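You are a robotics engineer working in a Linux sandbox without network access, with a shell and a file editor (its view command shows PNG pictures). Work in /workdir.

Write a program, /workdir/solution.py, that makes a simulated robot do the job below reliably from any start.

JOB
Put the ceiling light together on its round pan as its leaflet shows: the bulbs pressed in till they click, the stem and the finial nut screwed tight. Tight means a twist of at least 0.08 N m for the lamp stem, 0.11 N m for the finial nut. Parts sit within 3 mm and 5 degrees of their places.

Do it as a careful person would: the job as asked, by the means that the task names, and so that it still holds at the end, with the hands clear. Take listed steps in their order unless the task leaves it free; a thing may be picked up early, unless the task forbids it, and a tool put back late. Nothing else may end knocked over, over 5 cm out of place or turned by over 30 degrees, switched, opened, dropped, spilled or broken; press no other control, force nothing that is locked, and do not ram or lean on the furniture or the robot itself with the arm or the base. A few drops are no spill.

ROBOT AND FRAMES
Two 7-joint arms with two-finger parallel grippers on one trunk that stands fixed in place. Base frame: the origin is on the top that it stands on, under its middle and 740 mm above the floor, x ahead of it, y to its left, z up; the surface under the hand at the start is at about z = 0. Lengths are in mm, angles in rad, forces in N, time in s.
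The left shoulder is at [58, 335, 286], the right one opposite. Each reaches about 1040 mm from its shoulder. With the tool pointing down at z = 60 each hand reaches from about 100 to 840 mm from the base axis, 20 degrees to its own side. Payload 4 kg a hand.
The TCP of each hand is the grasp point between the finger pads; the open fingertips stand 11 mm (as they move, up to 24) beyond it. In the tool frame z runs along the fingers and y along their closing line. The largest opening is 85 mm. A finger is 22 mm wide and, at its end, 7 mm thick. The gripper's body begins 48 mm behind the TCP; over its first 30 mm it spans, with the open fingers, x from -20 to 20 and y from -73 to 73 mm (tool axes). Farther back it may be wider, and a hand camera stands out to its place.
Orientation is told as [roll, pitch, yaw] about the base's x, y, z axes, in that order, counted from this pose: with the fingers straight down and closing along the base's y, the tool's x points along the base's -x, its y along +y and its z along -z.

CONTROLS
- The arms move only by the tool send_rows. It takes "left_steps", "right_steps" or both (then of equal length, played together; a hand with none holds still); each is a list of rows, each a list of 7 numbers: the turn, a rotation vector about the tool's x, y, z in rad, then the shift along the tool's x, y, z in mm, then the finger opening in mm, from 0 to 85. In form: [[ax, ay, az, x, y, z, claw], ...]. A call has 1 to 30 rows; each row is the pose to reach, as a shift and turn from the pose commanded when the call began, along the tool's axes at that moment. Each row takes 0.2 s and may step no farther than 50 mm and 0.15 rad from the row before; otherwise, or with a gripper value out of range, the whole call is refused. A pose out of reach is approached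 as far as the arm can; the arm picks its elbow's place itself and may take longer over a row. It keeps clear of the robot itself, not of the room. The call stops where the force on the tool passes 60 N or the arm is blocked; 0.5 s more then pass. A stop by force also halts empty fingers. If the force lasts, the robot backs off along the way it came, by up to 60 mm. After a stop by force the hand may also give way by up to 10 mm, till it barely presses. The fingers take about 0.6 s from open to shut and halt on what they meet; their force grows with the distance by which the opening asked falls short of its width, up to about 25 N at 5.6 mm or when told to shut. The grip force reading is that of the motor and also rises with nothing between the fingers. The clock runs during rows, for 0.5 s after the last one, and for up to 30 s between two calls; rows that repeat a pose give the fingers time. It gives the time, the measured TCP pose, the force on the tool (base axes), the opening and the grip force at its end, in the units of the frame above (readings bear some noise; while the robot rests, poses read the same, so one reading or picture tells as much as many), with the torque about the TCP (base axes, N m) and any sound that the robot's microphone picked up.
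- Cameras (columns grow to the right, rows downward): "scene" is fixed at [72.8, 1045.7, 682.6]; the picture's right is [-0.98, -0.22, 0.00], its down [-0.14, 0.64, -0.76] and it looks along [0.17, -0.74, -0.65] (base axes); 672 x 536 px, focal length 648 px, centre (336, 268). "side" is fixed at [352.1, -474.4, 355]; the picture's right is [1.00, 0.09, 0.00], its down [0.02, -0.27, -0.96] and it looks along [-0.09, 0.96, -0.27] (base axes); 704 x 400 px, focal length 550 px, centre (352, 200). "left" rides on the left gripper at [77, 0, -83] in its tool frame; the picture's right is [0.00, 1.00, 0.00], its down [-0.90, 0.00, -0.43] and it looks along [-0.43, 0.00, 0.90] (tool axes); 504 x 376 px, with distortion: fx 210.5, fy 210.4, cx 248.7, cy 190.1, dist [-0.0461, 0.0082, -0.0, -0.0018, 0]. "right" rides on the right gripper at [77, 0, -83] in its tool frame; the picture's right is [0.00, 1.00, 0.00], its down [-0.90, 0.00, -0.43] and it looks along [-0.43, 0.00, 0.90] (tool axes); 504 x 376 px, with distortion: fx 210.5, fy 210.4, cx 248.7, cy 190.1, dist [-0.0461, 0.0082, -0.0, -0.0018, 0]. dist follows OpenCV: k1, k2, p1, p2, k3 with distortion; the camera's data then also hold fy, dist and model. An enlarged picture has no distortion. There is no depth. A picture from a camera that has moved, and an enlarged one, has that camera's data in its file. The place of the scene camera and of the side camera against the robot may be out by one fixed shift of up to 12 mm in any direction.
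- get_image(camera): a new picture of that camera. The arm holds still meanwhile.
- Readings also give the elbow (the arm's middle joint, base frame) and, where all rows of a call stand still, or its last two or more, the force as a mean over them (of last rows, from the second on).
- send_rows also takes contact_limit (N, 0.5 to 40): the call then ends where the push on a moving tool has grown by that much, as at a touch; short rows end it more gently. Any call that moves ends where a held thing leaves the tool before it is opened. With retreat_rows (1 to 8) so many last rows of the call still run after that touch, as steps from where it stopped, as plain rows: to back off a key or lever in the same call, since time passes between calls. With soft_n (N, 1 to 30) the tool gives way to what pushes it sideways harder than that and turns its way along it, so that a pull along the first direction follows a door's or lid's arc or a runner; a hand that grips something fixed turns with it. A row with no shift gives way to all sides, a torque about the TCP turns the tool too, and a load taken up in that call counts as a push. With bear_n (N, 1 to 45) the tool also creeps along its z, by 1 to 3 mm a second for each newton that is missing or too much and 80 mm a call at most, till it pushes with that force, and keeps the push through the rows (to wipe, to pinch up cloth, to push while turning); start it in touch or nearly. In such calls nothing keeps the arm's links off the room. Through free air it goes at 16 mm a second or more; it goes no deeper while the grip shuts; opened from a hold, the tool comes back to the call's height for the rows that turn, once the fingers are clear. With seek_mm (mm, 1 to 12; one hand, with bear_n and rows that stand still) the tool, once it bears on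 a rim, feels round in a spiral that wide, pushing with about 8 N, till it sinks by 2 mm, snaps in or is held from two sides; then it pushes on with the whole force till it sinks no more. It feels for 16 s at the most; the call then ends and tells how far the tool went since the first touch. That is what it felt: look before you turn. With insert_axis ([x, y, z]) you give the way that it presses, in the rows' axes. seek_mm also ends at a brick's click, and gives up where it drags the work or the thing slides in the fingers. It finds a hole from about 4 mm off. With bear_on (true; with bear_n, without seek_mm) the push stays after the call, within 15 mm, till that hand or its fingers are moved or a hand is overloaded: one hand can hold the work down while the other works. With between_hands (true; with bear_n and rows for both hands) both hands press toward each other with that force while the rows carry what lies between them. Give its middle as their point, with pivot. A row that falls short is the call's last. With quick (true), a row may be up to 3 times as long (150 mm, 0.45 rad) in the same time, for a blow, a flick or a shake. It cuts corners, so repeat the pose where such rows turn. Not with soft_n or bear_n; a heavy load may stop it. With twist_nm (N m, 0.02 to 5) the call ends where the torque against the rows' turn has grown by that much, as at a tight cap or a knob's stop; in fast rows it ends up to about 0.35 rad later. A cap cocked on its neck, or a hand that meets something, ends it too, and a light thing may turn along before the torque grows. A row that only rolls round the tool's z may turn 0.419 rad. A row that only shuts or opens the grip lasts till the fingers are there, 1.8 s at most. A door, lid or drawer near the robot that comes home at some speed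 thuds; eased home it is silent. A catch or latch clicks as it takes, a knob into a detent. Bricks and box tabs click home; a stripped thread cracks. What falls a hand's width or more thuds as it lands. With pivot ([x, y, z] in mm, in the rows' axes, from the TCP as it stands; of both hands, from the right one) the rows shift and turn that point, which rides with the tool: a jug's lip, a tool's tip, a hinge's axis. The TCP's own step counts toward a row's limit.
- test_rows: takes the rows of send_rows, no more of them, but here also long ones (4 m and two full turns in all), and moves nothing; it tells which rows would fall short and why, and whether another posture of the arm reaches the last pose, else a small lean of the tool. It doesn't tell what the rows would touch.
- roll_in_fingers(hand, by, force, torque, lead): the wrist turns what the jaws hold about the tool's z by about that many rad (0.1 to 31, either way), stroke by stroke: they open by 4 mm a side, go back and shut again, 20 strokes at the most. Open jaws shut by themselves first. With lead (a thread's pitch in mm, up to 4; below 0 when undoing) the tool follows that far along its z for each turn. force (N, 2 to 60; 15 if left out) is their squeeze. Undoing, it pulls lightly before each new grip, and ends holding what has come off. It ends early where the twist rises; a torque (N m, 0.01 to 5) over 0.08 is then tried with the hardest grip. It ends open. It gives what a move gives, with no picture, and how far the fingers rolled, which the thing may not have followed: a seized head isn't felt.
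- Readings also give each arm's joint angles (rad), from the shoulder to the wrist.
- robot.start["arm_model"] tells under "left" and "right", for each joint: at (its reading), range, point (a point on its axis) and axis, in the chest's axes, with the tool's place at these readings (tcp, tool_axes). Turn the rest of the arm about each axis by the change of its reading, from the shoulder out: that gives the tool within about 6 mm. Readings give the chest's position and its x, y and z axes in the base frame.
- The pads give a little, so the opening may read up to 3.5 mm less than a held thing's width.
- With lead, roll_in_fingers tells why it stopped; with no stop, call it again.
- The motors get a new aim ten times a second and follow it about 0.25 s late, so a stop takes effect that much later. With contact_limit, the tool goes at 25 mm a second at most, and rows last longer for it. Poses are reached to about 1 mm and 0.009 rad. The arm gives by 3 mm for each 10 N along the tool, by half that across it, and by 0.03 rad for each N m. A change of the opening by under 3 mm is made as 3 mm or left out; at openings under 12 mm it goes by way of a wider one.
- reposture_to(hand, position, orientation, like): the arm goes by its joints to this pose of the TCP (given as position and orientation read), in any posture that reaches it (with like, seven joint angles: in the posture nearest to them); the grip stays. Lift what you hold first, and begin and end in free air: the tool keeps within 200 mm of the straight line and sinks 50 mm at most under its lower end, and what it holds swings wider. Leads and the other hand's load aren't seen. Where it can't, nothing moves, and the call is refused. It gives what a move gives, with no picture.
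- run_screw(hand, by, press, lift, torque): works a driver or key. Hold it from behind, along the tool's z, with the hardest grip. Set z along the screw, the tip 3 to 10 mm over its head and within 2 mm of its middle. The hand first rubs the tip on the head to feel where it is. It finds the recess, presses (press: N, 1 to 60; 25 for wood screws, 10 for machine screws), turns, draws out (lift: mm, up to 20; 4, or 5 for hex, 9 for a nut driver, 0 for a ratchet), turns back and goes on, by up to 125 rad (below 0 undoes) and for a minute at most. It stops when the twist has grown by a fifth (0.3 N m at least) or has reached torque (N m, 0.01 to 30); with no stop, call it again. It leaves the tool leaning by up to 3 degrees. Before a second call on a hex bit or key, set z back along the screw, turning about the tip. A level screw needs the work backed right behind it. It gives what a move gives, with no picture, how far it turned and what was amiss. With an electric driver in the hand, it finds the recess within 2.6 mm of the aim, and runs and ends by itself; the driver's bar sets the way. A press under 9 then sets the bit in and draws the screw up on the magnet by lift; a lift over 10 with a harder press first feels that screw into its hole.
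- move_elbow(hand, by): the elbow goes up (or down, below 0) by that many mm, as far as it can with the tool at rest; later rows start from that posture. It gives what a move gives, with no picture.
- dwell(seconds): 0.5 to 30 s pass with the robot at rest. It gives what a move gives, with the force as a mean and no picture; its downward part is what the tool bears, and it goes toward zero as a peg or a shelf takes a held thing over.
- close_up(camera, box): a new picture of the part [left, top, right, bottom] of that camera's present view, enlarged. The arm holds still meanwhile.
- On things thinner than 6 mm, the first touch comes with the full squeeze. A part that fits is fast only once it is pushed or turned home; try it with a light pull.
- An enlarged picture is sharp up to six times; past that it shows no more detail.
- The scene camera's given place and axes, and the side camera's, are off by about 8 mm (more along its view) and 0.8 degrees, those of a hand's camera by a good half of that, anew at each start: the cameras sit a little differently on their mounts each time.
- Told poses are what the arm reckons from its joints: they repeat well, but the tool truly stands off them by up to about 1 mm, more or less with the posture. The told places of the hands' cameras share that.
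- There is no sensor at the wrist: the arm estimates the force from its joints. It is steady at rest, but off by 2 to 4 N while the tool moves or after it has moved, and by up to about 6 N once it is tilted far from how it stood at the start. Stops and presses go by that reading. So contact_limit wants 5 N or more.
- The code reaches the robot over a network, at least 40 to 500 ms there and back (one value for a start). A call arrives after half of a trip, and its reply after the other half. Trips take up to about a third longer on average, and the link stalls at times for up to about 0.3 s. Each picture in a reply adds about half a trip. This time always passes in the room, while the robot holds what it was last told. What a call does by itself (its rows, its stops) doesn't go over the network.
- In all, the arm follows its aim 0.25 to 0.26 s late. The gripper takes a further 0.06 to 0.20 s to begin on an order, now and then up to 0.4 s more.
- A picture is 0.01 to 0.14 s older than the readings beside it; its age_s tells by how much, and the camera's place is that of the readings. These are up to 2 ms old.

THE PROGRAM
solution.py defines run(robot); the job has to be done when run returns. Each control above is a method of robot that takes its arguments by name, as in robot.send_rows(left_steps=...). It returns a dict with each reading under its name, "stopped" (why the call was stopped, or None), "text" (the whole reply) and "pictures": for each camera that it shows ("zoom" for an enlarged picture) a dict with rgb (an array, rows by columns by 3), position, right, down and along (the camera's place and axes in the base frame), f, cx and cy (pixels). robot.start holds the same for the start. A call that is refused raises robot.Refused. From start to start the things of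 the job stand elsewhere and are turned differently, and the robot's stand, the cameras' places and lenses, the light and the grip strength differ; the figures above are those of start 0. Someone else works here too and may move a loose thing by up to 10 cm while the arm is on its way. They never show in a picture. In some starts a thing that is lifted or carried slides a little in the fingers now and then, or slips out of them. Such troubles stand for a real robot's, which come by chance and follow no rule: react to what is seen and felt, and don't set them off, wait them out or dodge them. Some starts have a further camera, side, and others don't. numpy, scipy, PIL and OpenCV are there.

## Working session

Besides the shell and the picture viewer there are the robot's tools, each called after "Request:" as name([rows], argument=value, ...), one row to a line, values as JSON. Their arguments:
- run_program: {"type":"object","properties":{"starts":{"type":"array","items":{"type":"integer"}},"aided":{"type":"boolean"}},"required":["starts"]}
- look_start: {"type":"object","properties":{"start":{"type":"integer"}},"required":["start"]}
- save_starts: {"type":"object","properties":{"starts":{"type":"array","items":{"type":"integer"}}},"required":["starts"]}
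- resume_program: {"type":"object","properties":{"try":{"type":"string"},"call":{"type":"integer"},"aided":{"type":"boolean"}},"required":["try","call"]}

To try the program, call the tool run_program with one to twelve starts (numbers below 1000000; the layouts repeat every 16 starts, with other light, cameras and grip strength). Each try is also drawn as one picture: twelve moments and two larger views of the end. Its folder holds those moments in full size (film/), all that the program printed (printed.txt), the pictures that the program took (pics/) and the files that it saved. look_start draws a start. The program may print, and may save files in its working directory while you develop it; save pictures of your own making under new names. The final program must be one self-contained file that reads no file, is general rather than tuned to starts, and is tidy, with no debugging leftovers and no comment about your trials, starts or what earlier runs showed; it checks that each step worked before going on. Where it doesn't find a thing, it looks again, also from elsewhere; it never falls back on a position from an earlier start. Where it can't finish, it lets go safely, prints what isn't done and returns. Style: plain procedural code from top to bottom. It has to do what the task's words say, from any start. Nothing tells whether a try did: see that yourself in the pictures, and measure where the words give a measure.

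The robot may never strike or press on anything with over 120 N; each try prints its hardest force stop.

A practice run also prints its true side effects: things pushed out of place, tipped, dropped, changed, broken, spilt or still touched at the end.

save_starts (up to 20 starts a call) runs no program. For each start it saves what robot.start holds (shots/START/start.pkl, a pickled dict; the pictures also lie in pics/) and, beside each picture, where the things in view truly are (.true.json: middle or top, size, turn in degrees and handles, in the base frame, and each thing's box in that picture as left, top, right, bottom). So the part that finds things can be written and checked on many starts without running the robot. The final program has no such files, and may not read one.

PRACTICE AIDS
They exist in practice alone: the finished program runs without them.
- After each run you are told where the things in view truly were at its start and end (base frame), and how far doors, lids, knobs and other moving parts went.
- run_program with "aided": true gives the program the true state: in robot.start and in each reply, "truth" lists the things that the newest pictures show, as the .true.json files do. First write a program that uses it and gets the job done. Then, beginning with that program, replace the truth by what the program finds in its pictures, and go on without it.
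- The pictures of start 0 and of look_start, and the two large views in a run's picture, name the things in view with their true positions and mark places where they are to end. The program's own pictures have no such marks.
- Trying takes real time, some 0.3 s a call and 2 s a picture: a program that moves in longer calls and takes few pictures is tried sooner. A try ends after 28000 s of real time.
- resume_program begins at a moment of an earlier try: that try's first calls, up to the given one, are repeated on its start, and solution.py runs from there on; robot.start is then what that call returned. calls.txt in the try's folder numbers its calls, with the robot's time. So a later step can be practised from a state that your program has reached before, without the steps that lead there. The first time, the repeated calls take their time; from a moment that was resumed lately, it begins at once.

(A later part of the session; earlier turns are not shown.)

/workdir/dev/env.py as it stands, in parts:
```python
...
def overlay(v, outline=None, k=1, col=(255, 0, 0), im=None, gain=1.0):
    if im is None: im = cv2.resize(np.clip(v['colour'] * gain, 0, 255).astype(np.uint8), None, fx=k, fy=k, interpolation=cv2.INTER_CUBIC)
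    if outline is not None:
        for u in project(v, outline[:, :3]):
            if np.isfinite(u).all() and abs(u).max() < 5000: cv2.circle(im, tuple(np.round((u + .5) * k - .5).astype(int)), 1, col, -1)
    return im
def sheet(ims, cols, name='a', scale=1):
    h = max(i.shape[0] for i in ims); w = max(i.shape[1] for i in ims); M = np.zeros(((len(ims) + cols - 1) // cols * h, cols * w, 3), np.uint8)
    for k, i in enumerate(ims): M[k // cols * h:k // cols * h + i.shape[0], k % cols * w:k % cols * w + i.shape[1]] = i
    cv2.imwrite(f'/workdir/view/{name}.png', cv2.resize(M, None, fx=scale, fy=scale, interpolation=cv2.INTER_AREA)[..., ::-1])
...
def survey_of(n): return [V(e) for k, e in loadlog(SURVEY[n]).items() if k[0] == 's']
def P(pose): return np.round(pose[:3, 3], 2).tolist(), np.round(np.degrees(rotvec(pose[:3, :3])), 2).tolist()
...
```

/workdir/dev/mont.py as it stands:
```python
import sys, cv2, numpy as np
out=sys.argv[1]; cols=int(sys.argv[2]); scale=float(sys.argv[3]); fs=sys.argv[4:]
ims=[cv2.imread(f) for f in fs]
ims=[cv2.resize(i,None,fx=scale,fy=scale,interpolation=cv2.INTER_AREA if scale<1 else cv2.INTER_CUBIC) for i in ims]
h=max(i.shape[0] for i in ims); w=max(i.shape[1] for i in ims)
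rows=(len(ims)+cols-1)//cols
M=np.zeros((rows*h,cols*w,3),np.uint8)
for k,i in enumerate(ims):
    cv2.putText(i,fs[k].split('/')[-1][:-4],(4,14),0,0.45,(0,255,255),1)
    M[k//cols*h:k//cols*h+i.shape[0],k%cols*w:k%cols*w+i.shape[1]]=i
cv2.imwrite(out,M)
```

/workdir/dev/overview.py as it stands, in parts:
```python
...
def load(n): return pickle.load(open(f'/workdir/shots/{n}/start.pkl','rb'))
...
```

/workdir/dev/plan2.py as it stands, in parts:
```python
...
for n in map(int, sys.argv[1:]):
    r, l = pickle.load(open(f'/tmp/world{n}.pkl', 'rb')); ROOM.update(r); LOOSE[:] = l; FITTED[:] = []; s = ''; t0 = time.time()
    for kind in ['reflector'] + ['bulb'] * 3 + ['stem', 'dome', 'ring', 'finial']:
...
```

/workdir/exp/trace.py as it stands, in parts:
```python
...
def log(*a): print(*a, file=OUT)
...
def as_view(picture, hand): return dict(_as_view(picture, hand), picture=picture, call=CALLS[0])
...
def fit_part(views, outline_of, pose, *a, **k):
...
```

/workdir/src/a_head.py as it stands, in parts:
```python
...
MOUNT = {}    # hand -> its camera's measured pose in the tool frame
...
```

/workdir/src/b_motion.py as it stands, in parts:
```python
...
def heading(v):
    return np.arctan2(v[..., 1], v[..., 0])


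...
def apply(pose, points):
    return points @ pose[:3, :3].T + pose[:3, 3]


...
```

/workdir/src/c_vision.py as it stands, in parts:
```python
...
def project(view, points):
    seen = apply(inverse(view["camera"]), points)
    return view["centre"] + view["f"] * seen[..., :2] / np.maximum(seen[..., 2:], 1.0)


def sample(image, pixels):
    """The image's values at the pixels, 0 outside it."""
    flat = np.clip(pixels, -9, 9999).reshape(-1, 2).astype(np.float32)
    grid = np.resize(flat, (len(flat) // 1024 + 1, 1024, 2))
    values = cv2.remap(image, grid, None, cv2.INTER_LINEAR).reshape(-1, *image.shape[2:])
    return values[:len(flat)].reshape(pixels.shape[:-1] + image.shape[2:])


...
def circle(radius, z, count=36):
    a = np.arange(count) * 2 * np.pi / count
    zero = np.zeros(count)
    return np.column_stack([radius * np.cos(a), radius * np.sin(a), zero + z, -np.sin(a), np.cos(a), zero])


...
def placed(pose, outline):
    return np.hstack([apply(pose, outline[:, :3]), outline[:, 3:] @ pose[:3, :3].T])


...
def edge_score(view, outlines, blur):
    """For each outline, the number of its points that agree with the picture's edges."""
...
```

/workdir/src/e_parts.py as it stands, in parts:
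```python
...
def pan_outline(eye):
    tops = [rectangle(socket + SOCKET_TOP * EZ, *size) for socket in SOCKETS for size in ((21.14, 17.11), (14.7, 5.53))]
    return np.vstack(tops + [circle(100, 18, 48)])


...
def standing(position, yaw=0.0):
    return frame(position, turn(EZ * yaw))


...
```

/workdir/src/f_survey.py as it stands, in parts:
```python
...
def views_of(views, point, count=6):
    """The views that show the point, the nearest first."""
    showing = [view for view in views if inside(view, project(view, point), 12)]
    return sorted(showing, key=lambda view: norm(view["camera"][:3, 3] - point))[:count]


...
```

```bash
cd /workdir; sed -n '/MAP/,$p' runs/021_start34/log.txt | cut -c1-200 | head -70; sed -n '/MAP/,$p' runs/021_start40/log.txt | cut -c1-200 | head -60; ls runs/021_start34 | head -50; tail -3 runs/021_start34/calls.txt
```

```text
   MAP pan [226.1, 101.3, -0.3] [-0.0, -0.0, 9.7] 
      reflector [208.4, -189.6, 21.4] 
      dome [276.0, 354.9, 59.6] 
      stem [441.0, 28.8, 69.1] 
      bulb [429.3, -221.1, 10.6] 
      bulb [506.7, -245.5, 11.6] 
      bulb [411.0, -280.7, 11.9] 
      finial [410.1, 123.5, 12.9] 
      ring [430.2, 358.6, 4.9]
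== pick ['reflector'] after call 82
   plan reflector [208.4, -189.6, 1.4] [0.0, -0.0, 179.0]: cost 0.45 left width 29 spot None
   #83 172.8 send l [259.9, 700.1, 330.2] [0.0, 0.0, -2.24] w37.0 F[0.4, 1.0, -1.6] q3 -0.2 q7 0.1  {"left joints allow a turn about the tool's z of": [3.84, -3.316]}
   #84 179.8 send l [233.9, 136.5, 329.7] [-0.07, -0.03, 0.91] w37.0 F[0.2, 0.9, -1.2] q3 -0.9 q7 1.7  {"left joints allow a turn about the tool's z of": [1.571, -2.094]}
   #85 183.4 send l [206.9, -189.5, 329.1] [0.0, -0.12, -0.28] w37.0 F[-0.8, 0.0, -1.0] q3 -1.1 q7 1.7  {"left joints allow a turn about the tool's z of": [1.571, -5.236]}
   #86 184.5 send l [207.5, -188.9, 329.7] [0.0, -0.12, -0.28] w37.0 F[-1.2, 0.4, -1.1] q3 -1.1 q7 1.7  {"left joints allow a turn about the tool's z of": [1.571, -5.236]}
   #87 188.4 repo l [207.9, -189.6, 330.5] [0.0, -0.12, -0.28] w37.0 F[-1.0, 0.1, -0.3] q3 0.0 q7 2.1  
   #88 190.4 send l [207.9, -189.7, 120.1] [0.0, -0.12, -0.28] w37.0 F[-0.3, 1.0, 0.1] q3 -0.0 q7 2.0  {"left joints allow a turn about the tool's z of": [1.745, -3.491]}
      fit f089_000_sight_part share 0.97 [208.5, -189.4, 0.5] [-0.1, 0.2, 178.8] moved [0.9, 0.2, -0.9]
   #90 192.3 send l [207.6, -188.9, 114.1] [0.0, -0.12, -0.28] w37.0 F[0.6, 0.7, -0.7] q3 -0.0 q7 2.0  {"left joints allow a turn about the tool's z of": [1.745, -3.316]}
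   #91 197.7 send{'contact_limit': 6} l [207.6, -188.9, 49.4] [0.0, -0.13, -0.28] w37.0 F[-1.3, -0.3, -0.1] q3 0.0 q7 2.0  {"left joints allow a turn about the tool's z of": [1.745, -2.967]}
   #92 199.4 send l [207.6, -188.9, 49.5] [0.0, -0.13, -0.28] w28.7 F[-1.5, -0.3, 0.0] q3 0.0 q7 2.0  {"left joints allow a turn about the tool's z of": [1.745, -2.967]}
   #93 200.6 send l [207.2, -188.4, 94.3] [0.0, -0.13, -0.28] w28.7 F[0.3, 1.6, 0.8] q3 0.0 q7 2.0  {"left joints allow a turn about the tool's z of": [1.745, -3.316]}
== fit_load ['left'] after call 93
   #94 207.7 send l [251.1, 193.3, 182.6] [0.04, -0.09, 2.67] w28.7 F[0.3, 0.7, -2.0] q3 0.7 q7 0.0  {"left joints allow a turn about the tool's z of": [2.967, -3.142]}
   #95 209.3 send l [239.5, 241.3, 182.4] [-0.0, -0.12, 3.05] w28.7 F[-1.3, 0.1, -0.4] q3 0.7 q7 -0.3  {"left joints allow a turn about the tool's z of": [3.316, -2.793]}
   #96 210.4 send l [239.9, 241.0, 147.7] [-0.0, -0.12, 3.05] w28.7 F[-3.0, 2.1, -0.4] q3 0.8 q7 -0.1  {"left joints allow a turn about the tool's z of": [3.316, -4.538]}
      fit f097_001_sight_lamp share 0.79 [226.6, 101.0, 0.4] [-0.0, -0.0, 9.7] moved [0.5, 0.6, 0.7]
      fit f098_002_sight_lamp share 0.72 [226.6, 101.1, 0.4] [-0.0, 0.0, 9.7] moved [-0.0, 0.1, 0.0]
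   #99 214.2 send l [226.5, 100.7, 173.0] [-0.0, -0.12, 3.05] w28.7 F[1.2, 0.6, -0.3] q3 0.6 q7 -0.5  {"left joints allow a turn about the tool's z of": [3.84, -3.84]}
   #100 215.5 send l [227.3, 101.3, 148.1] [0.0, -0.12, 3.05] w28.7 F[-0.1, 0.0, -1.5] q3 0.6 q7 -0.4  {"left joints allow a turn about the tool's z of": [5.411, -3.84]}
      fit f101_003_sight_load share 0.86 [226.0, 100.4, 100.6] [0.1, 0.2, 9.7] moved [-0.0, 0.0, -0.3]
      fit f101_004_sight_load share 0.86 [226.0, 100.4, 100.6] [0.1, 0.2, 9.7] moved [-0.0, 0.0, -0.3]
      rel [5.1, -0.0, 48.0] [177.3, -23.3, -10.8]
   #102 217.7 send l [227.0, 101.7, 86.1] [0.0, -0.12, 3.05] w28.7 F[-0.4, 0.6, 0.0] q3 0.5 q7 -0.2  {"left joints allow a turn about the tool's z of": [5.411, -3.84]}
   #103 221.2 send{'contact_limit': 6} l [227.9, 101.9, 56.8] [0.0, -0.12, 3.05] w28.7 F[-0.5, 0.7, -1.1] q3 0.5 q7 -0.1 stopped in row 12 (left hand): touch {"left joints allow a turn about the tool'
   high 0.5
   #104 222.7 send l [228.0, 101.8, 56.8] [0.0, -0.12, 3.05] w37.6 F[-0.9, 0.4, -1.3] q3 0.5 q7 -0.1  {"left joints allow a turn about the tool's z of": [5.236, -3.665]}
   #105 224.0 send l [227.4, 102.1, 126.4] [0.0, -0.12, 3.05] w37.6 F[0.3, -0.7, -0.1] q3 0.6 q7 -0.4  {"left joints allow a turn about the tool's z of": [5.411, -3.84]}
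      fit f106_005_sight_part share 0.84 [226.6, 101.0, 8.5] [-0.0, 0.5, 9.2] moved [-0.0, -0.0, 0.1]
== pick ['bulb'] after call 106
   plan bulb [450.5, -199.4, 9.5] [83.2, -33.9, -35.1]: cost 0.03 right width 21.0 spot None
   plan bulb [514.1, -274.9, 10.0] [14.3, -116.6, -122.6]: cost 0.08 right width 21.0 spot None
   plan bulb [440.9, -286.1, 11.6] [63.7, -76.2, -77.1]: cost 0.06 right width 21.0 spot None
   #107 231.5 send l [259.1, 699.9, 329.9] [-0.0, -0.0, -2.24] w37.6 F[0.2, 1.5, -0.5] q3 1.6 q7 -0.4  {"left joints allow a turn about the tool's z of": [3.84, -3.142]}
   #108 232.7 send l [259.1, 699.9, 329.9] [-0.0, -0.0, -2.24] w37.6 F[0.0, 1.6, -0.7] q3 1.6 q7 -0.4  {"left joints allow a turn about the tool's z of": [3.84, -3.142]}
   #109 239.2 repo l [259.9, 699.8, 329.6] [0.0, -0.0, -2.24] w37.6 F[0.4, 1.5, 0.5] q3 0.2 q7 0.2  
   #110 240.3 send l [260.0, 699.5, 330.0] [0.0, -0.0, -2.24] w37.6 F[0.9, 1.7, 0.7] q3 0.2 q7 0.2  {"left joints allow a turn about the tool's z of": [2.967, -3.491]}
   #111 242.2 send r [259.7, -700.0, 329.4] [0.0, -0.0, 2.24] w28.4 F[1.6, -0.7, -1.1] q3 0.0 q7 0.2  {"right joints allow a turn about the tool's z of": [4.189, -3.84]}
   #112 246.6 send r [435.9, -212.8, 330.4] [0.0, -0.04, -2.34] w28.4 F[-0.7, -2.4, -0.6] q3 -0.7 q7 0.3  {"right joints allow a turn about the tool's z of": [3.491, -3.491]}
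   #113 248.9 send r [435.2, -213.9, 94.6] [-0.0, -0.04, -2.35] w28.4 F[0.5, -0.1, -0.1] q3 -0.5 q7 0.1  {"right joints allow a turn about the tool's z of": [4.712, -3.665]}
      fit f114_006_sight_part share 0.66 [406.3, -244.7, 8.6] [38.9, 97.8, 104.8] moved [-0.1, -1.1, -0.9]
   plan bulb [406.3, -244.7, 8.6] [38.9, 97.8, 104.8]: cost 2.57 left width 21.0 spot [ 335. -166.]
   plan bulb [514.1, -274.9, 10.0] [14.3, -116.6, -122.6]: cost 0.08 right width 21.0 spot None
   plan bulb [440.9, -286.1, 11.6] [63.7, -76.2, -77.1]: cost 0.17 right width 21.0 spot None
   #115 253.2 send r [435.5, -213.8, 95.0] [-0.0, -0.04, -2.34] w28.4 F[0.3, -0.5, -0.1] q3 -0.5 q7 0.1  {"right joints allow a turn about the tool's z of": [4.712, -3.665]}
   #116 258.0 send r [508.4, -254.5, 148.4] [0.0, -0.05, 1.82] w28.4 F[-2.0, 0.1, -1.6] q3 -0.0 q7 -1.4  {"right joints allow a turn about the tool's z of": [2.618, -5.585]}
   #117 259.4 send r [509.2, -254.8, 95.9] [0.0, -0.05, 1.82] w28.4 F[0.0, -0.1, -0.1] q3 -0.0 q7 -1.4  {"right joints allow a turn about the tool's z of": [2.618, -5.585]}
      fit f118_007_sight_part share 0.69 [496.5, -211.6, 7.8] [83.1, 13.0, 14.7] moved [0.0, 2.1, -2.2]
   plan bulb [406.3, -244.7, 8.6] [38.9, 97.8, 104.8]: cost 2.57 left width 21.0 spot [ 335. -166.]
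   plan bulb [496.5, -211.6, 7.8] [83.1, 13.0, 14.7]: cost 0.09 right width 21.0 spot None
   plan bulb [440.9, -286.1, 11.6] [63.7, -76.2, -77.1]: cost 0.17 right width 21.0 spot None
   #119 263.6 send r [508.9, -255.1, 95.4] [0.0, -0.05, 1.82] w28.4 F[-0.1, -0.4, 0.3] q3 -0.0 q7 -1.4  {"right joints allow a turn about the tool's z of": [2.618, -5.585]}
   #120 270.5 send r [502.1, -228.9, 149.3] [0.0, -0.11, -1.26] w28.4 F[-0.8, -0.6, -0.8] q3 -0.8 q7 1.0  {"right joints allow a turn about the tool's z of": [5.76, -2.443]}
   #121 271.8 send r [501.3, -229.6, 94.2] [0.0, -0.11, -1.26] w28.4 F[-0.4, -0.3, -0.7] q3 -0.7 q7 1.0  {"right joints allow a turn about the tool's z of": [5.585, -2.443]}
      fit f122_008_sight_part share 0.78 [516.6, -271.5, 7.6] [17.5, -111.0, -122.8] moved [-0.1, 0.0, -0.2]
!! TROUBLE in pick: the bulb doesn't keep its place
Traceback (most recent call last):
  File "solution.py", line 1310, in run
    try: _run(Spy(robot))
         ~~~~^^^^^^^^^^^^
== pick ['reflector'] after call 79
   plan reflector [152.1, -167.7, 0.3] [-0.0, -0.0, 59.3]: cost 0.45 left width 29 spot None
   #80 130.3 send l [260.0, 699.5, 329.7] [0.0, 0.0, -2.24] w37.2 F[0.1, 0.2, 0.4] q3 -0.1 q7 0.2  {"left joints allow a turn about the tool's z of": [3.84, -3.316]}
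   #81 136.9 send l [244.4, 146.6, 329.3] [-0.07, -0.01, 0.95] w37.2 F[0.4, 1.1, 0.1] q3 -0.8 q7 1.7  {"left joints allow a turn about the tool's z of": [1.571, -2.618]}
   #82 140.9 send l [152.6, -167.6, 329.8] [0.0, -0.12, -0.53] w37.2 F[0.5, 0.3, 0.1] q3 -1.1 q7 1.8  {"left joints allow a turn about the tool's z of": [1.571, -5.411]}
   #83 141.7 send l [152.6, -167.6, 329.7] [0.0, -0.12, -0.53] w37.2 F[0.3, 0.4, 0.2] q3 -1.1 q7 1.8  {"left joints allow a turn about the tool's z of": [1.571, -5.411]}
   #84 145.5 repo l [152.2, -167.7, 329.9] [-0.0, -0.12, -0.54] w37.2 F[-0.3, 0.7, -1.0] q3 0.1 q7 2.3  
   #85 147.8 send l [151.7, -167.9, 118.3] [-0.0, -0.12, -0.54] w37.2 F[0.9, 0.8, -0.5] q3 0.1 q7 2.2  {"left joints allow a turn about the tool's z of": [1.571, -2.793]}
      fit f086_000_sight_part share 0.97 [151.5, -168.5, -0.5] [-0.1, -0.1, 59.4] moved [0.3, -0.0, -0.9]
   #87 148.8 send l [150.0, -167.7, 112.8] [0.0, -0.12, -0.53] w37.2 F[-0.2, 0.3, 0.4] q3 0.1 q7 2.2  {"left joints allow a turn about the tool's z of": [1.745, -2.793]}
   #88 153.8 send{'contact_limit': 6} l [150.4, -168.0, 48.3] [0.0, -0.12, -0.53] w37.2 F[0.5, 0.8, 0.4] q3 0.1 q7 2.2  {"left joints allow a turn about the tool's z of": [1.745, -2.094]}
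   #89 155.2 send l [150.6, -168.0, 48.4] [0.0, -0.12, -0.53] w28.8 F[0.6, 0.9, 1.4] q3 0.1 q7 2.2  {"left joints allow a turn about the tool's z of": [1.745, -2.094]}
   #90 156.7 send l [150.8, -167.2, 92.7] [0.0, -0.12, -0.53] w28.8 F[1.2, 0.0, -0.7] q3 0.1 q7 2.2  {"left joints allow a turn about the tool's z of": [1.745, -2.443]}
== fit_load ['left'] after call 90
   #91 163.4 send l [240.9, 143.7, 193.3] [0.05, 0.0, 1.81] w28.8 F[-0.4, 0.3, -0.9] q3 0.6 q7 0.7  {"left joints allow a turn about the tool's z of": [2.269, -5.236]}
   #92 166.6 send l [263.0, 289.7, 193.0] [0.0, -0.12, -3.13] w28.8 F[-0.4, -0.7, -0.2] q3 1.0 q7 -0.2  {"left joints allow a turn about the tool's z of": [5.061, -2.793]}
   #93 167.5 send l [265.3, 289.3, 151.1] [-0.02, -0.12, -3.13] w31.6 F[-0.6, -4.9, 14.4] q3 1.0 q7 0.1  {"left joints allow a turn about the tool's z of": [3.142, -4.712]}
      fit f094_001_sight_lamp share 0.81 [263.3, 149.5, 0.3] [0.9, 0.2, -89.5] moved [-0.3, -0.0, -0.2]
      fit f095_002_sight_lamp share 0.69 [263.1, 149.4, 0.2] [0.8, 0.2, -89.5] moved [-0.2, -0.1, -0.0]
   #96 170.4 send l [261.2, 149.2, 190.6] [0.01, -0.12, -3.13] w29.1 F[0.9, 0.6, -0.8] q3 0.9 q7 -0.4  {"left joints allow a turn about the tool's z of": [3.491, -4.014]}
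   #97 171.1 send l [262.7, 148.3, 148.6] [-0.01, -0.12, -3.13] w29.1 F[-0.5, 0.2, -0.7] q3 0.9 q7 -0.2  {"left joints allow a turn about the tool's z of": [3.665, -4.014]}
      fit f098_003_sight_load share 0.84 [264.9, 150.0, 101.1] [6.6, -2.6, -85.5] moved [2.3, 1.1, 0.2]
      fit f098_004_sight_load share 0.83 [264.9, 150.0, 101.1] [6.6, -2.6, -85.5] moved [-0.5, 1.1, -0.1]
      rel [7.4, -1.1, 47.3] [-124.2, -115.6, 11.4]
   #99 172.6 send l [265.2, 148.7, 85.8] [0.02, -0.21, 3.08] w29.1 F[-0.3, 0.0, -0.6] q3 0.7 q7 0.1  {"left joints allow a turn about the tool's z of": [5.236, -4.014]}
   #100 175.5 send{'contact_limit': 6} l [265.5, 148.6, 55.8] [0.02, -0.21, 3.08] w28.8 F[-0.4, -0.3, 0.5] q3 0.7 q7 0.2 stopped in row 12 (left hand): touch {"left joints allow a turn about the tool'
   high 0.4
   #101 176.7 send l [265.4, 148.5, 55.7] [0.02, -0.21, 3.08] w37.5 F[-0.3, -0.5, 0.2] q3 0.7 q7 0.2  {"left joints allow a turn about the tool's z of": [5.061, -3.84]}
   #102 177.6 send l [265.7, 149.6, 125.8] [0.02, -0.21, 3.08] w37.5 F[0.5, 0.9, -1.2] q3 0.8 q7 0.0  {"left joints allow a turn about the tool's z of": [5.236, -4.014]}
      fit f103_005_sight_part share 0.87 [262.4, 148.4, 7.8] [-0.2, 0.5, -89.7] moved [0.1, -0.1, -0.4]
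== pick ['bulb'] after call 103
   plan bulb [345.9, -268.8, 9.4] [24.4, -112.8, -114.6]: cost 0.62 left width 21.0 spot None
   plan bulb [297.1, -109.2, 9.9] [12.4, -120.4, -121.6]: cost 0.02 left width 21.0 spot None
   plan bulb [493.5, -239.2, 10.4] [81.5, -46.7, -46.2]: cost 0.02 right width 21.0 spot None
   #104 184.2 send l [259.9, 700.3, 329.9] [-0.0, -0.0, -2.24] w37.5 F[0.2, -0.2, -0.3] q3 1.7 q7 -0.4  {"left joints allow a turn about the tool's z of": [3.84, -3.142]}
   #105 185.0 send l [259.8, 700.3, 329.9] [-0.0, -0.0, -2.24] w37.5 F[0.2, -0.3, -0.3] q3 1.7 q7 -0.4  {"left joints allow a turn about the tool's z of": [3.84, -3.142]}
   #106 191.2 repo l [260.2, 699.5, 330.1] [-0.0, -0.0, -2.24] w37.5 F[0.2, 0.6, 0.7] q3 0.2 q7 0.2  
   #107 192.0 send l [260.3, 699.5, 330.2] [-0.0, 0.0, -2.24] w37.5 F[0.1, 0.6, 0.7] q3 0.2 q7 0.2  {"left joints allow a turn about the tool's z of": [2.967, -3.491]}
   #108 193.3 send r [260.8, -700.5, 329.8] [-0.0, 0.0, 2.25] w28.8 F[-0.2, 2.9, 0.4] q3 0.2 q7 0.2  {"right joints allow a turn about the tool's z of": [3.491, -2.967]}
   #109 197.9 send r [473.2, -250.0, 329.9] [0.0, 0.02, -2.6] w28.8 F[-1.0, -0.4, 0.9] q3 -0.4 q7 0.3  {"right joints allow a turn about the tool's z of": [3.491, -3.665]}
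   #110 199.6 send r [474.0, -249.7, 95.9] [0.0, 0.0, -2.61] w28.8 F[-0.2, 0.0, 0.3] q3 -0.3 q7 0.1  {"right joints allow a turn about the tool's z of": [4.538, -3.84]}
      fit f111_006_sight_part share 0.69 [439.4, -270.9, 10.3] [52.2, 91.4, 90.9] moved [-0.1, -0.2, -0.1]
   plan bulb [345.9, -268.8, 9.4] [24.4, -112.8, -114.6]: cost 0.62 left width 21.0 spot None
   plan bulb [297.1, -109.2, 9.9] [12.4, -120.4, -121.6]: cost 0.02 left width 21.0 spot None
   plan bulb [439.4, -270.9, 10.3] [52.2, 91.4, 90.9]: cost 0.81 left width 21.0 spot None
   #112 206.3 send r [260.0, -698.2, 331.7] [0.0, 0.0, 2.24] w28.8 F[0.2, 2.2, -0.4] q3 0.2 q7 0.2  {"right joints allow a turn about the tool's z of": [3.491, -2.967]}
   #113 208.1 send r [260.0, -699.9, 330.6] [0.0, 0.0, 2.24] w28.8 F[0.1, 2.0, 0.6] q3 0.2 q7 0.2  {"right joints allow a turn about the tool's z of": [3.491, -2.967]}
   #114 209.4 send l [260.3, 699.5, 330.2] [-0.0, 0.0, -2.24] w28.8 F[-0.2, 1.0, 0.7] q3 0.2 q7 0.2  {"left joints allow a turn about the tool's z of": [2.967, -3.491]}
   #115 216.6 send l [294.2, -88.8, 330.1] [-0.0, -0.01, 1.78] w28.8 F[-0.5, -0.5, -0.5] q3 -0.9 q7 -0.0  {"left joints allow a turn about the tool's z of": [3.491, -3.316]}
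   #116 219.1 send l [293.0, -88.7, 94.9] [-0.0, -0.01, 1.78] w28.8 F[0.6, -0.3, 0.6] q3 -0.7 q7 -0.2  {"left joints allow a turn about the tool's z of": [3.665, -4.189]}
      fit f117_007_sight_part share 0.65 [283.8, -48.2, 10.3] [88.3, 9.5, 9.8] moved [0.6, 1.0, 0.4]
calls.txt
f089_000_sight_part.jpg
f097_001_sight_lamp.jpg
f098_002_sight_lamp.jpg
f101_003_sight_load.jpg
f101_004_sight_load.jpg
f106_005_sight_part.jpg
f114_006_sight_part.jpg
f118_007_sight_part.jpg
f122_008_sight_part.jpg
film
film.png
log.pkl
log.txt
pics
printed.txt
solution.py
120 270.5 s send_rows
121 271.8 s send_rows
122 272.3 s close_up
```

```bash
cd /workdir && python3 dev/mont.py view/a.png 3 1 runs/021_start34/f11*.jpg runs/021_start34/f12*.jpg runs/021_start40/f11*.jpg runs/021_start34/f098*.jpg
```

```text
(no output)
```

View /workdir/view/a.png

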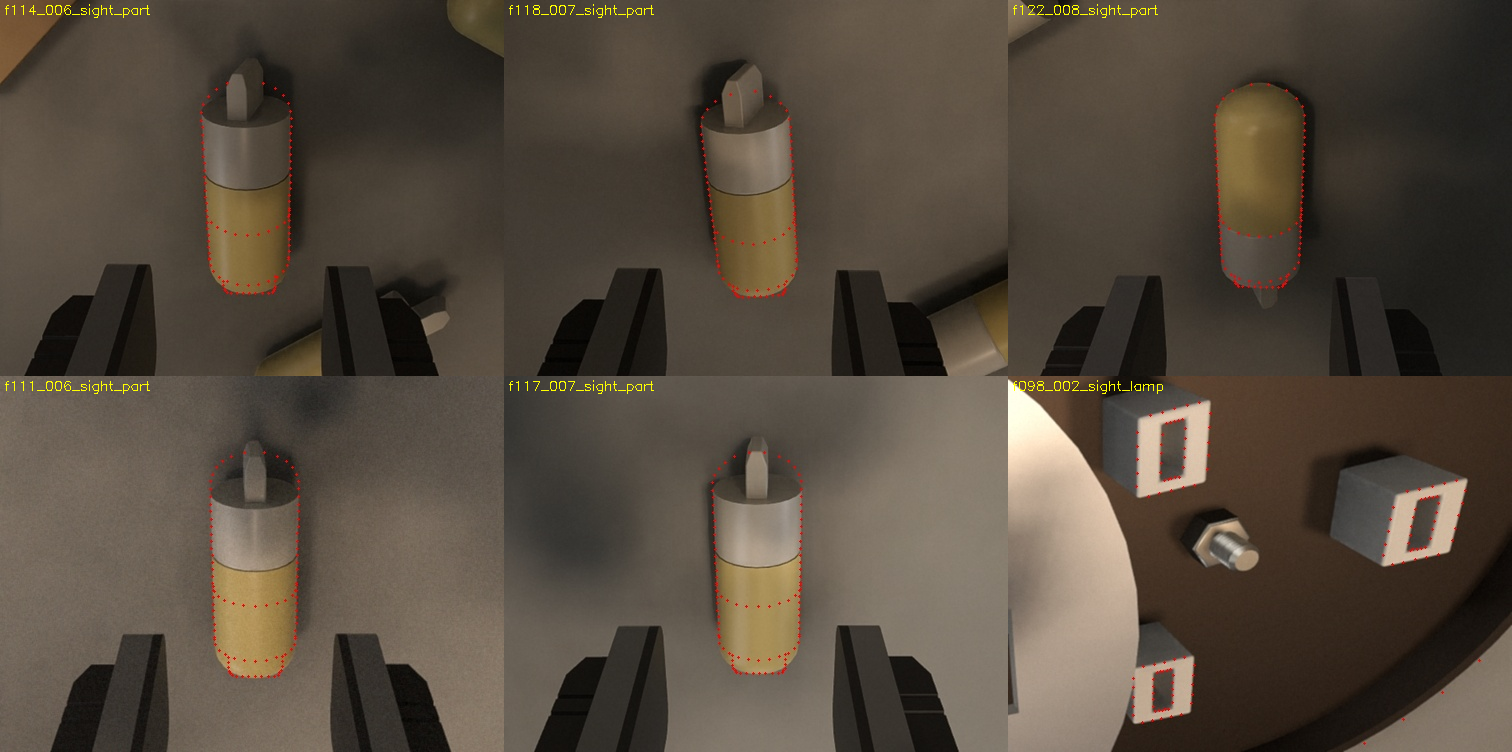

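```bash
cd /workdir && cat >> dev/env.py <<'E'
def fits_of(run): return {e['name'][:8]: e for e in pickle.load(open(f'/workdir/runs/{run}/log.pkl', 'rb'))['fits']}
def VS(e):
    MOUNT[e['hand']] = e['mount']; return [as_view(p, e['hand']) for p in e['pics']]
E
cat > dev/t.py <<'E'
exec(open('/workdir/dev/env.py').read())
ims = []
for run, name in (('021_start34', 'f098_002'), ('021_start40', 'f095_002')):
    e = fits_of(run)[name]; v = VS(e)[0]
    ims.append(overlay(v, placed(e['pose'], np.vstack([circle(100, 18, 200), circle(100, 0, 60)])), 2, gain=1.5))
sheet(ims, 2)
E
python3 dev/t.py
```

```text
(no output)
```

View /workdir/view/a.png

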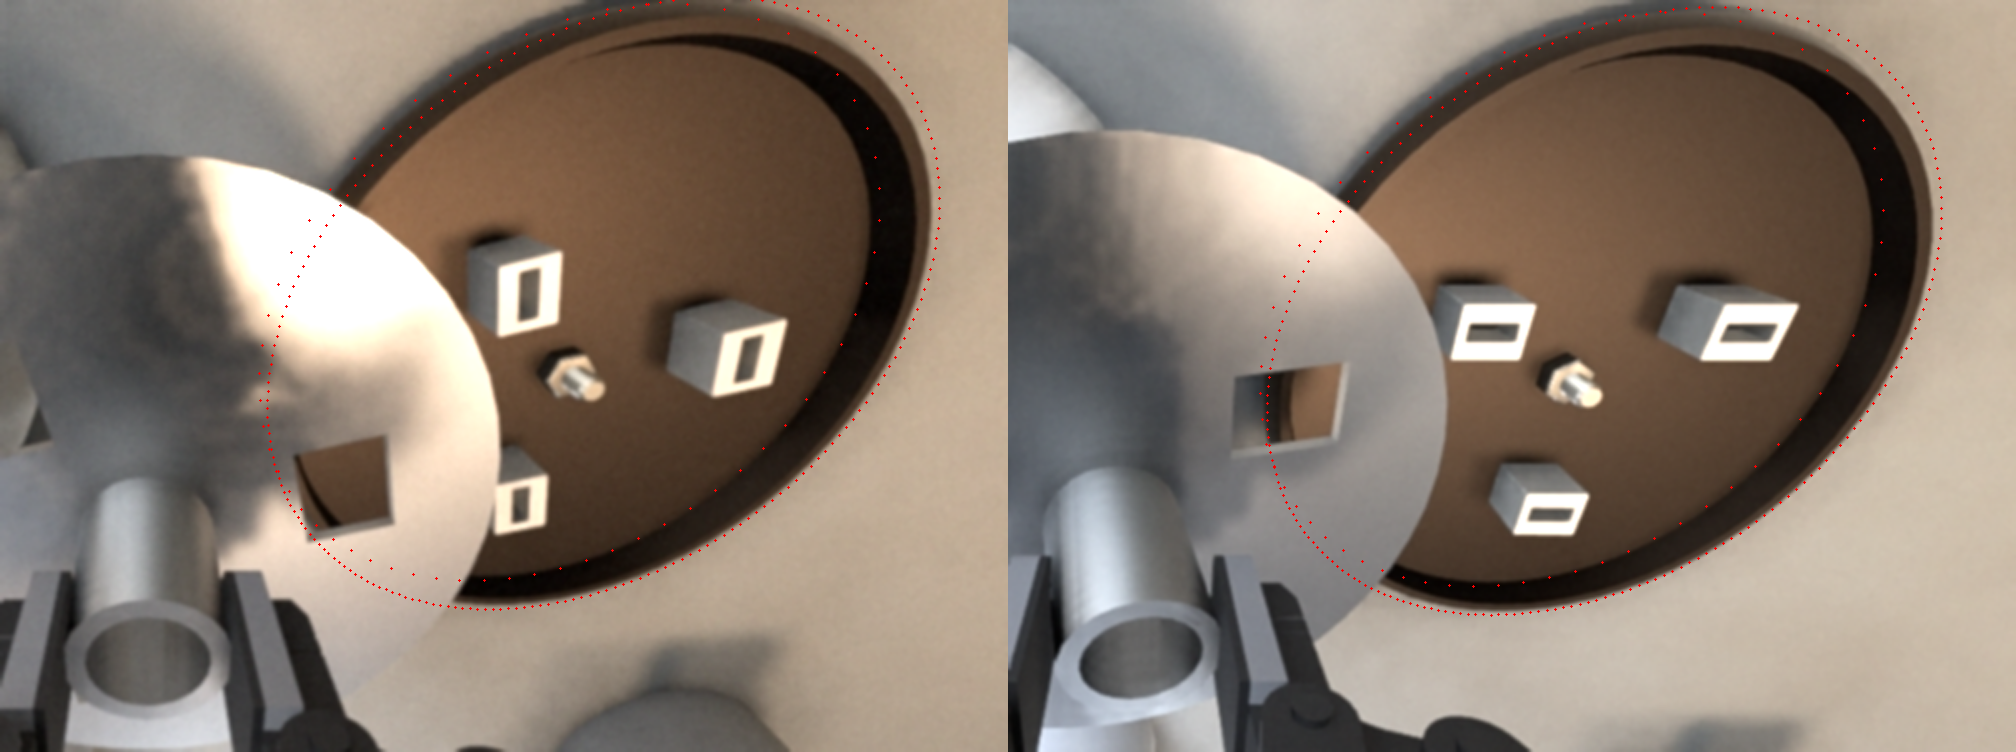

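```bash
cd /workdir && cat > dev/t.py <<'E'
exec(open('/workdir/dev/env.py').read())
S = []
for run, name in (('021_start34', 'f098_002'), ('021_start40', 'f095_002')):
    e = fits_of(run)[name]; vs = VS(e); pose = e['pose']
    pose, sh = fit_part(vs, lambda eye: pan_outline(eye)[:-48], standing(pose[:3, 3], heading(pose[:3, 0])), pose, (1, 1, 1), (0, 0, .01)); print(P(pose), sh); S += [(v, pose) for v in vs]
for n in (2, 3, 8, 12):
    vs = survey_of(n); r, l = pickle.load(open(f'/tmp/world{n}.pkl', 'rb')); pose = r['pan']
    for v in views_of(vs, pose[:3, 3], 8):
        p, sh = fit_part([v], lambda eye: pan_outline(eye)[:-48], pose, pose, (1, 1, .1), (0, 0, .01), (3, 2)); S.append((v, p))
rs, zs = np.arange(90, 103, .25), np.arange(-2, 21, .5)
M = np.zeros((len(zs), len(rs)))
for k, (v, p) in enumerate(S):
    for i, z in enumerate(zs): M[i] += edge_score(v, np.array([placed(p, circle(r, z, 120)) for r in rs]), .8) * (5 if k < 4 else 1)
from scipy import ndimage
pk = (M == ndimage.maximum_filter(M, 5))
print(sorted([(round(M[i, j]), rs[j], zs[i]) for i, j in zip(*np.nonzero(pk))], reverse=True)[:8])
E
python3 dev/t.py
```

```text
([226.62, 101.13, 0.52], [-0.0, 0.0, 9.72]) 0.9416666666666667
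([262.63, 148.52, -0.72], [-0.0, 0.0, -89.52]) 0.9708333333333333
[(3015, np.float64(96.5), np.float64(19.5)), (2822, np.float64(91.25), np.float64(7.0)), (2695, np.float64(98.25), np.float64(-0.5)), (2675, np.float64(100.5), np.float64(-2.0)), (2646, np.float64(93.0), np.float64(19.5)), (2635, np.float64(100.0), np.float64(13.5))]
```

```bash
cd /workdir && cat >> dev/t.py <<'E'
ims = []
for group in (S[:4], S[4:]):
    M = np.zeros((len(zs), len(rs)))
    for v, p in group:
        for i, z in enumerate(zs): M[i] += edge_score(v, np.array([placed(p, circle(r, z, 240)) for r in rs]), .5)
    pk = (M == ndimage.maximum_filter(M, 5)); print(sorted([(round(M[i, j]), float(rs[j]), float(zs[i])) for i, j in zip(*np.nonzero(pk))], reverse=True)[:8])
for v, p in (S[0], S[2]):
  for z in (16, 18):
    a, r = np.meshgrid(np.radians(np.arange(0, 360, .25)), np.arange(106, 84, -.125))
    im = np.ascontiguousarray(np.clip(255 * (sample(v['colour'], project(v, apply(p, np.stack([r * np.cos(a), r * np.sin(a), 0 * a + z], -1)))) / 200) ** .6, 0, 255).astype(np.uint8))
    for rr in (90, 95, 100): im[int((106 - rr) * 8), ::12] = (255, 0, 0)
    ims.append(im)
sheet(ims, 1)
E
python3 dev/t.py
```

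```text
([226.62, 101.13, 0.52], [-0.0, 0.0, 9.72]) 0.9416666666666667
([262.63, 148.52, -0.72], [-0.0, 0.0, -89.52]) 0.9708333333333333
[(3015, np.float64(96.5), np.float64(19.5)), (2822, np.float64(91.25), np.float64(7.0)), (2695, np.float64(98.25), np.float64(-0.5)), (2675, np.float64(100.5), np.float64(-2.0)), (2646, np.float64(93.0), np.float64(19.5)), (2635, np.float64(100.0), np.float64(13.5))]
[(362, 96.25, 20.0), (334, 91.5, 7.0), (329, 92.75, 20.0), (288, 96.25, 17.0), (280, 99.0, 15.0), (275, 98.75, -0.5), (248, 101.0, 15.5)]
[(4381, 100.75, 9.0), (4344, 96.5, 20.0), (4222, 94.0, 16.5), (4192, 97.0, -1.0), (4082, 100.75, -2.0), (4062, 90.75, 7.5)]
```

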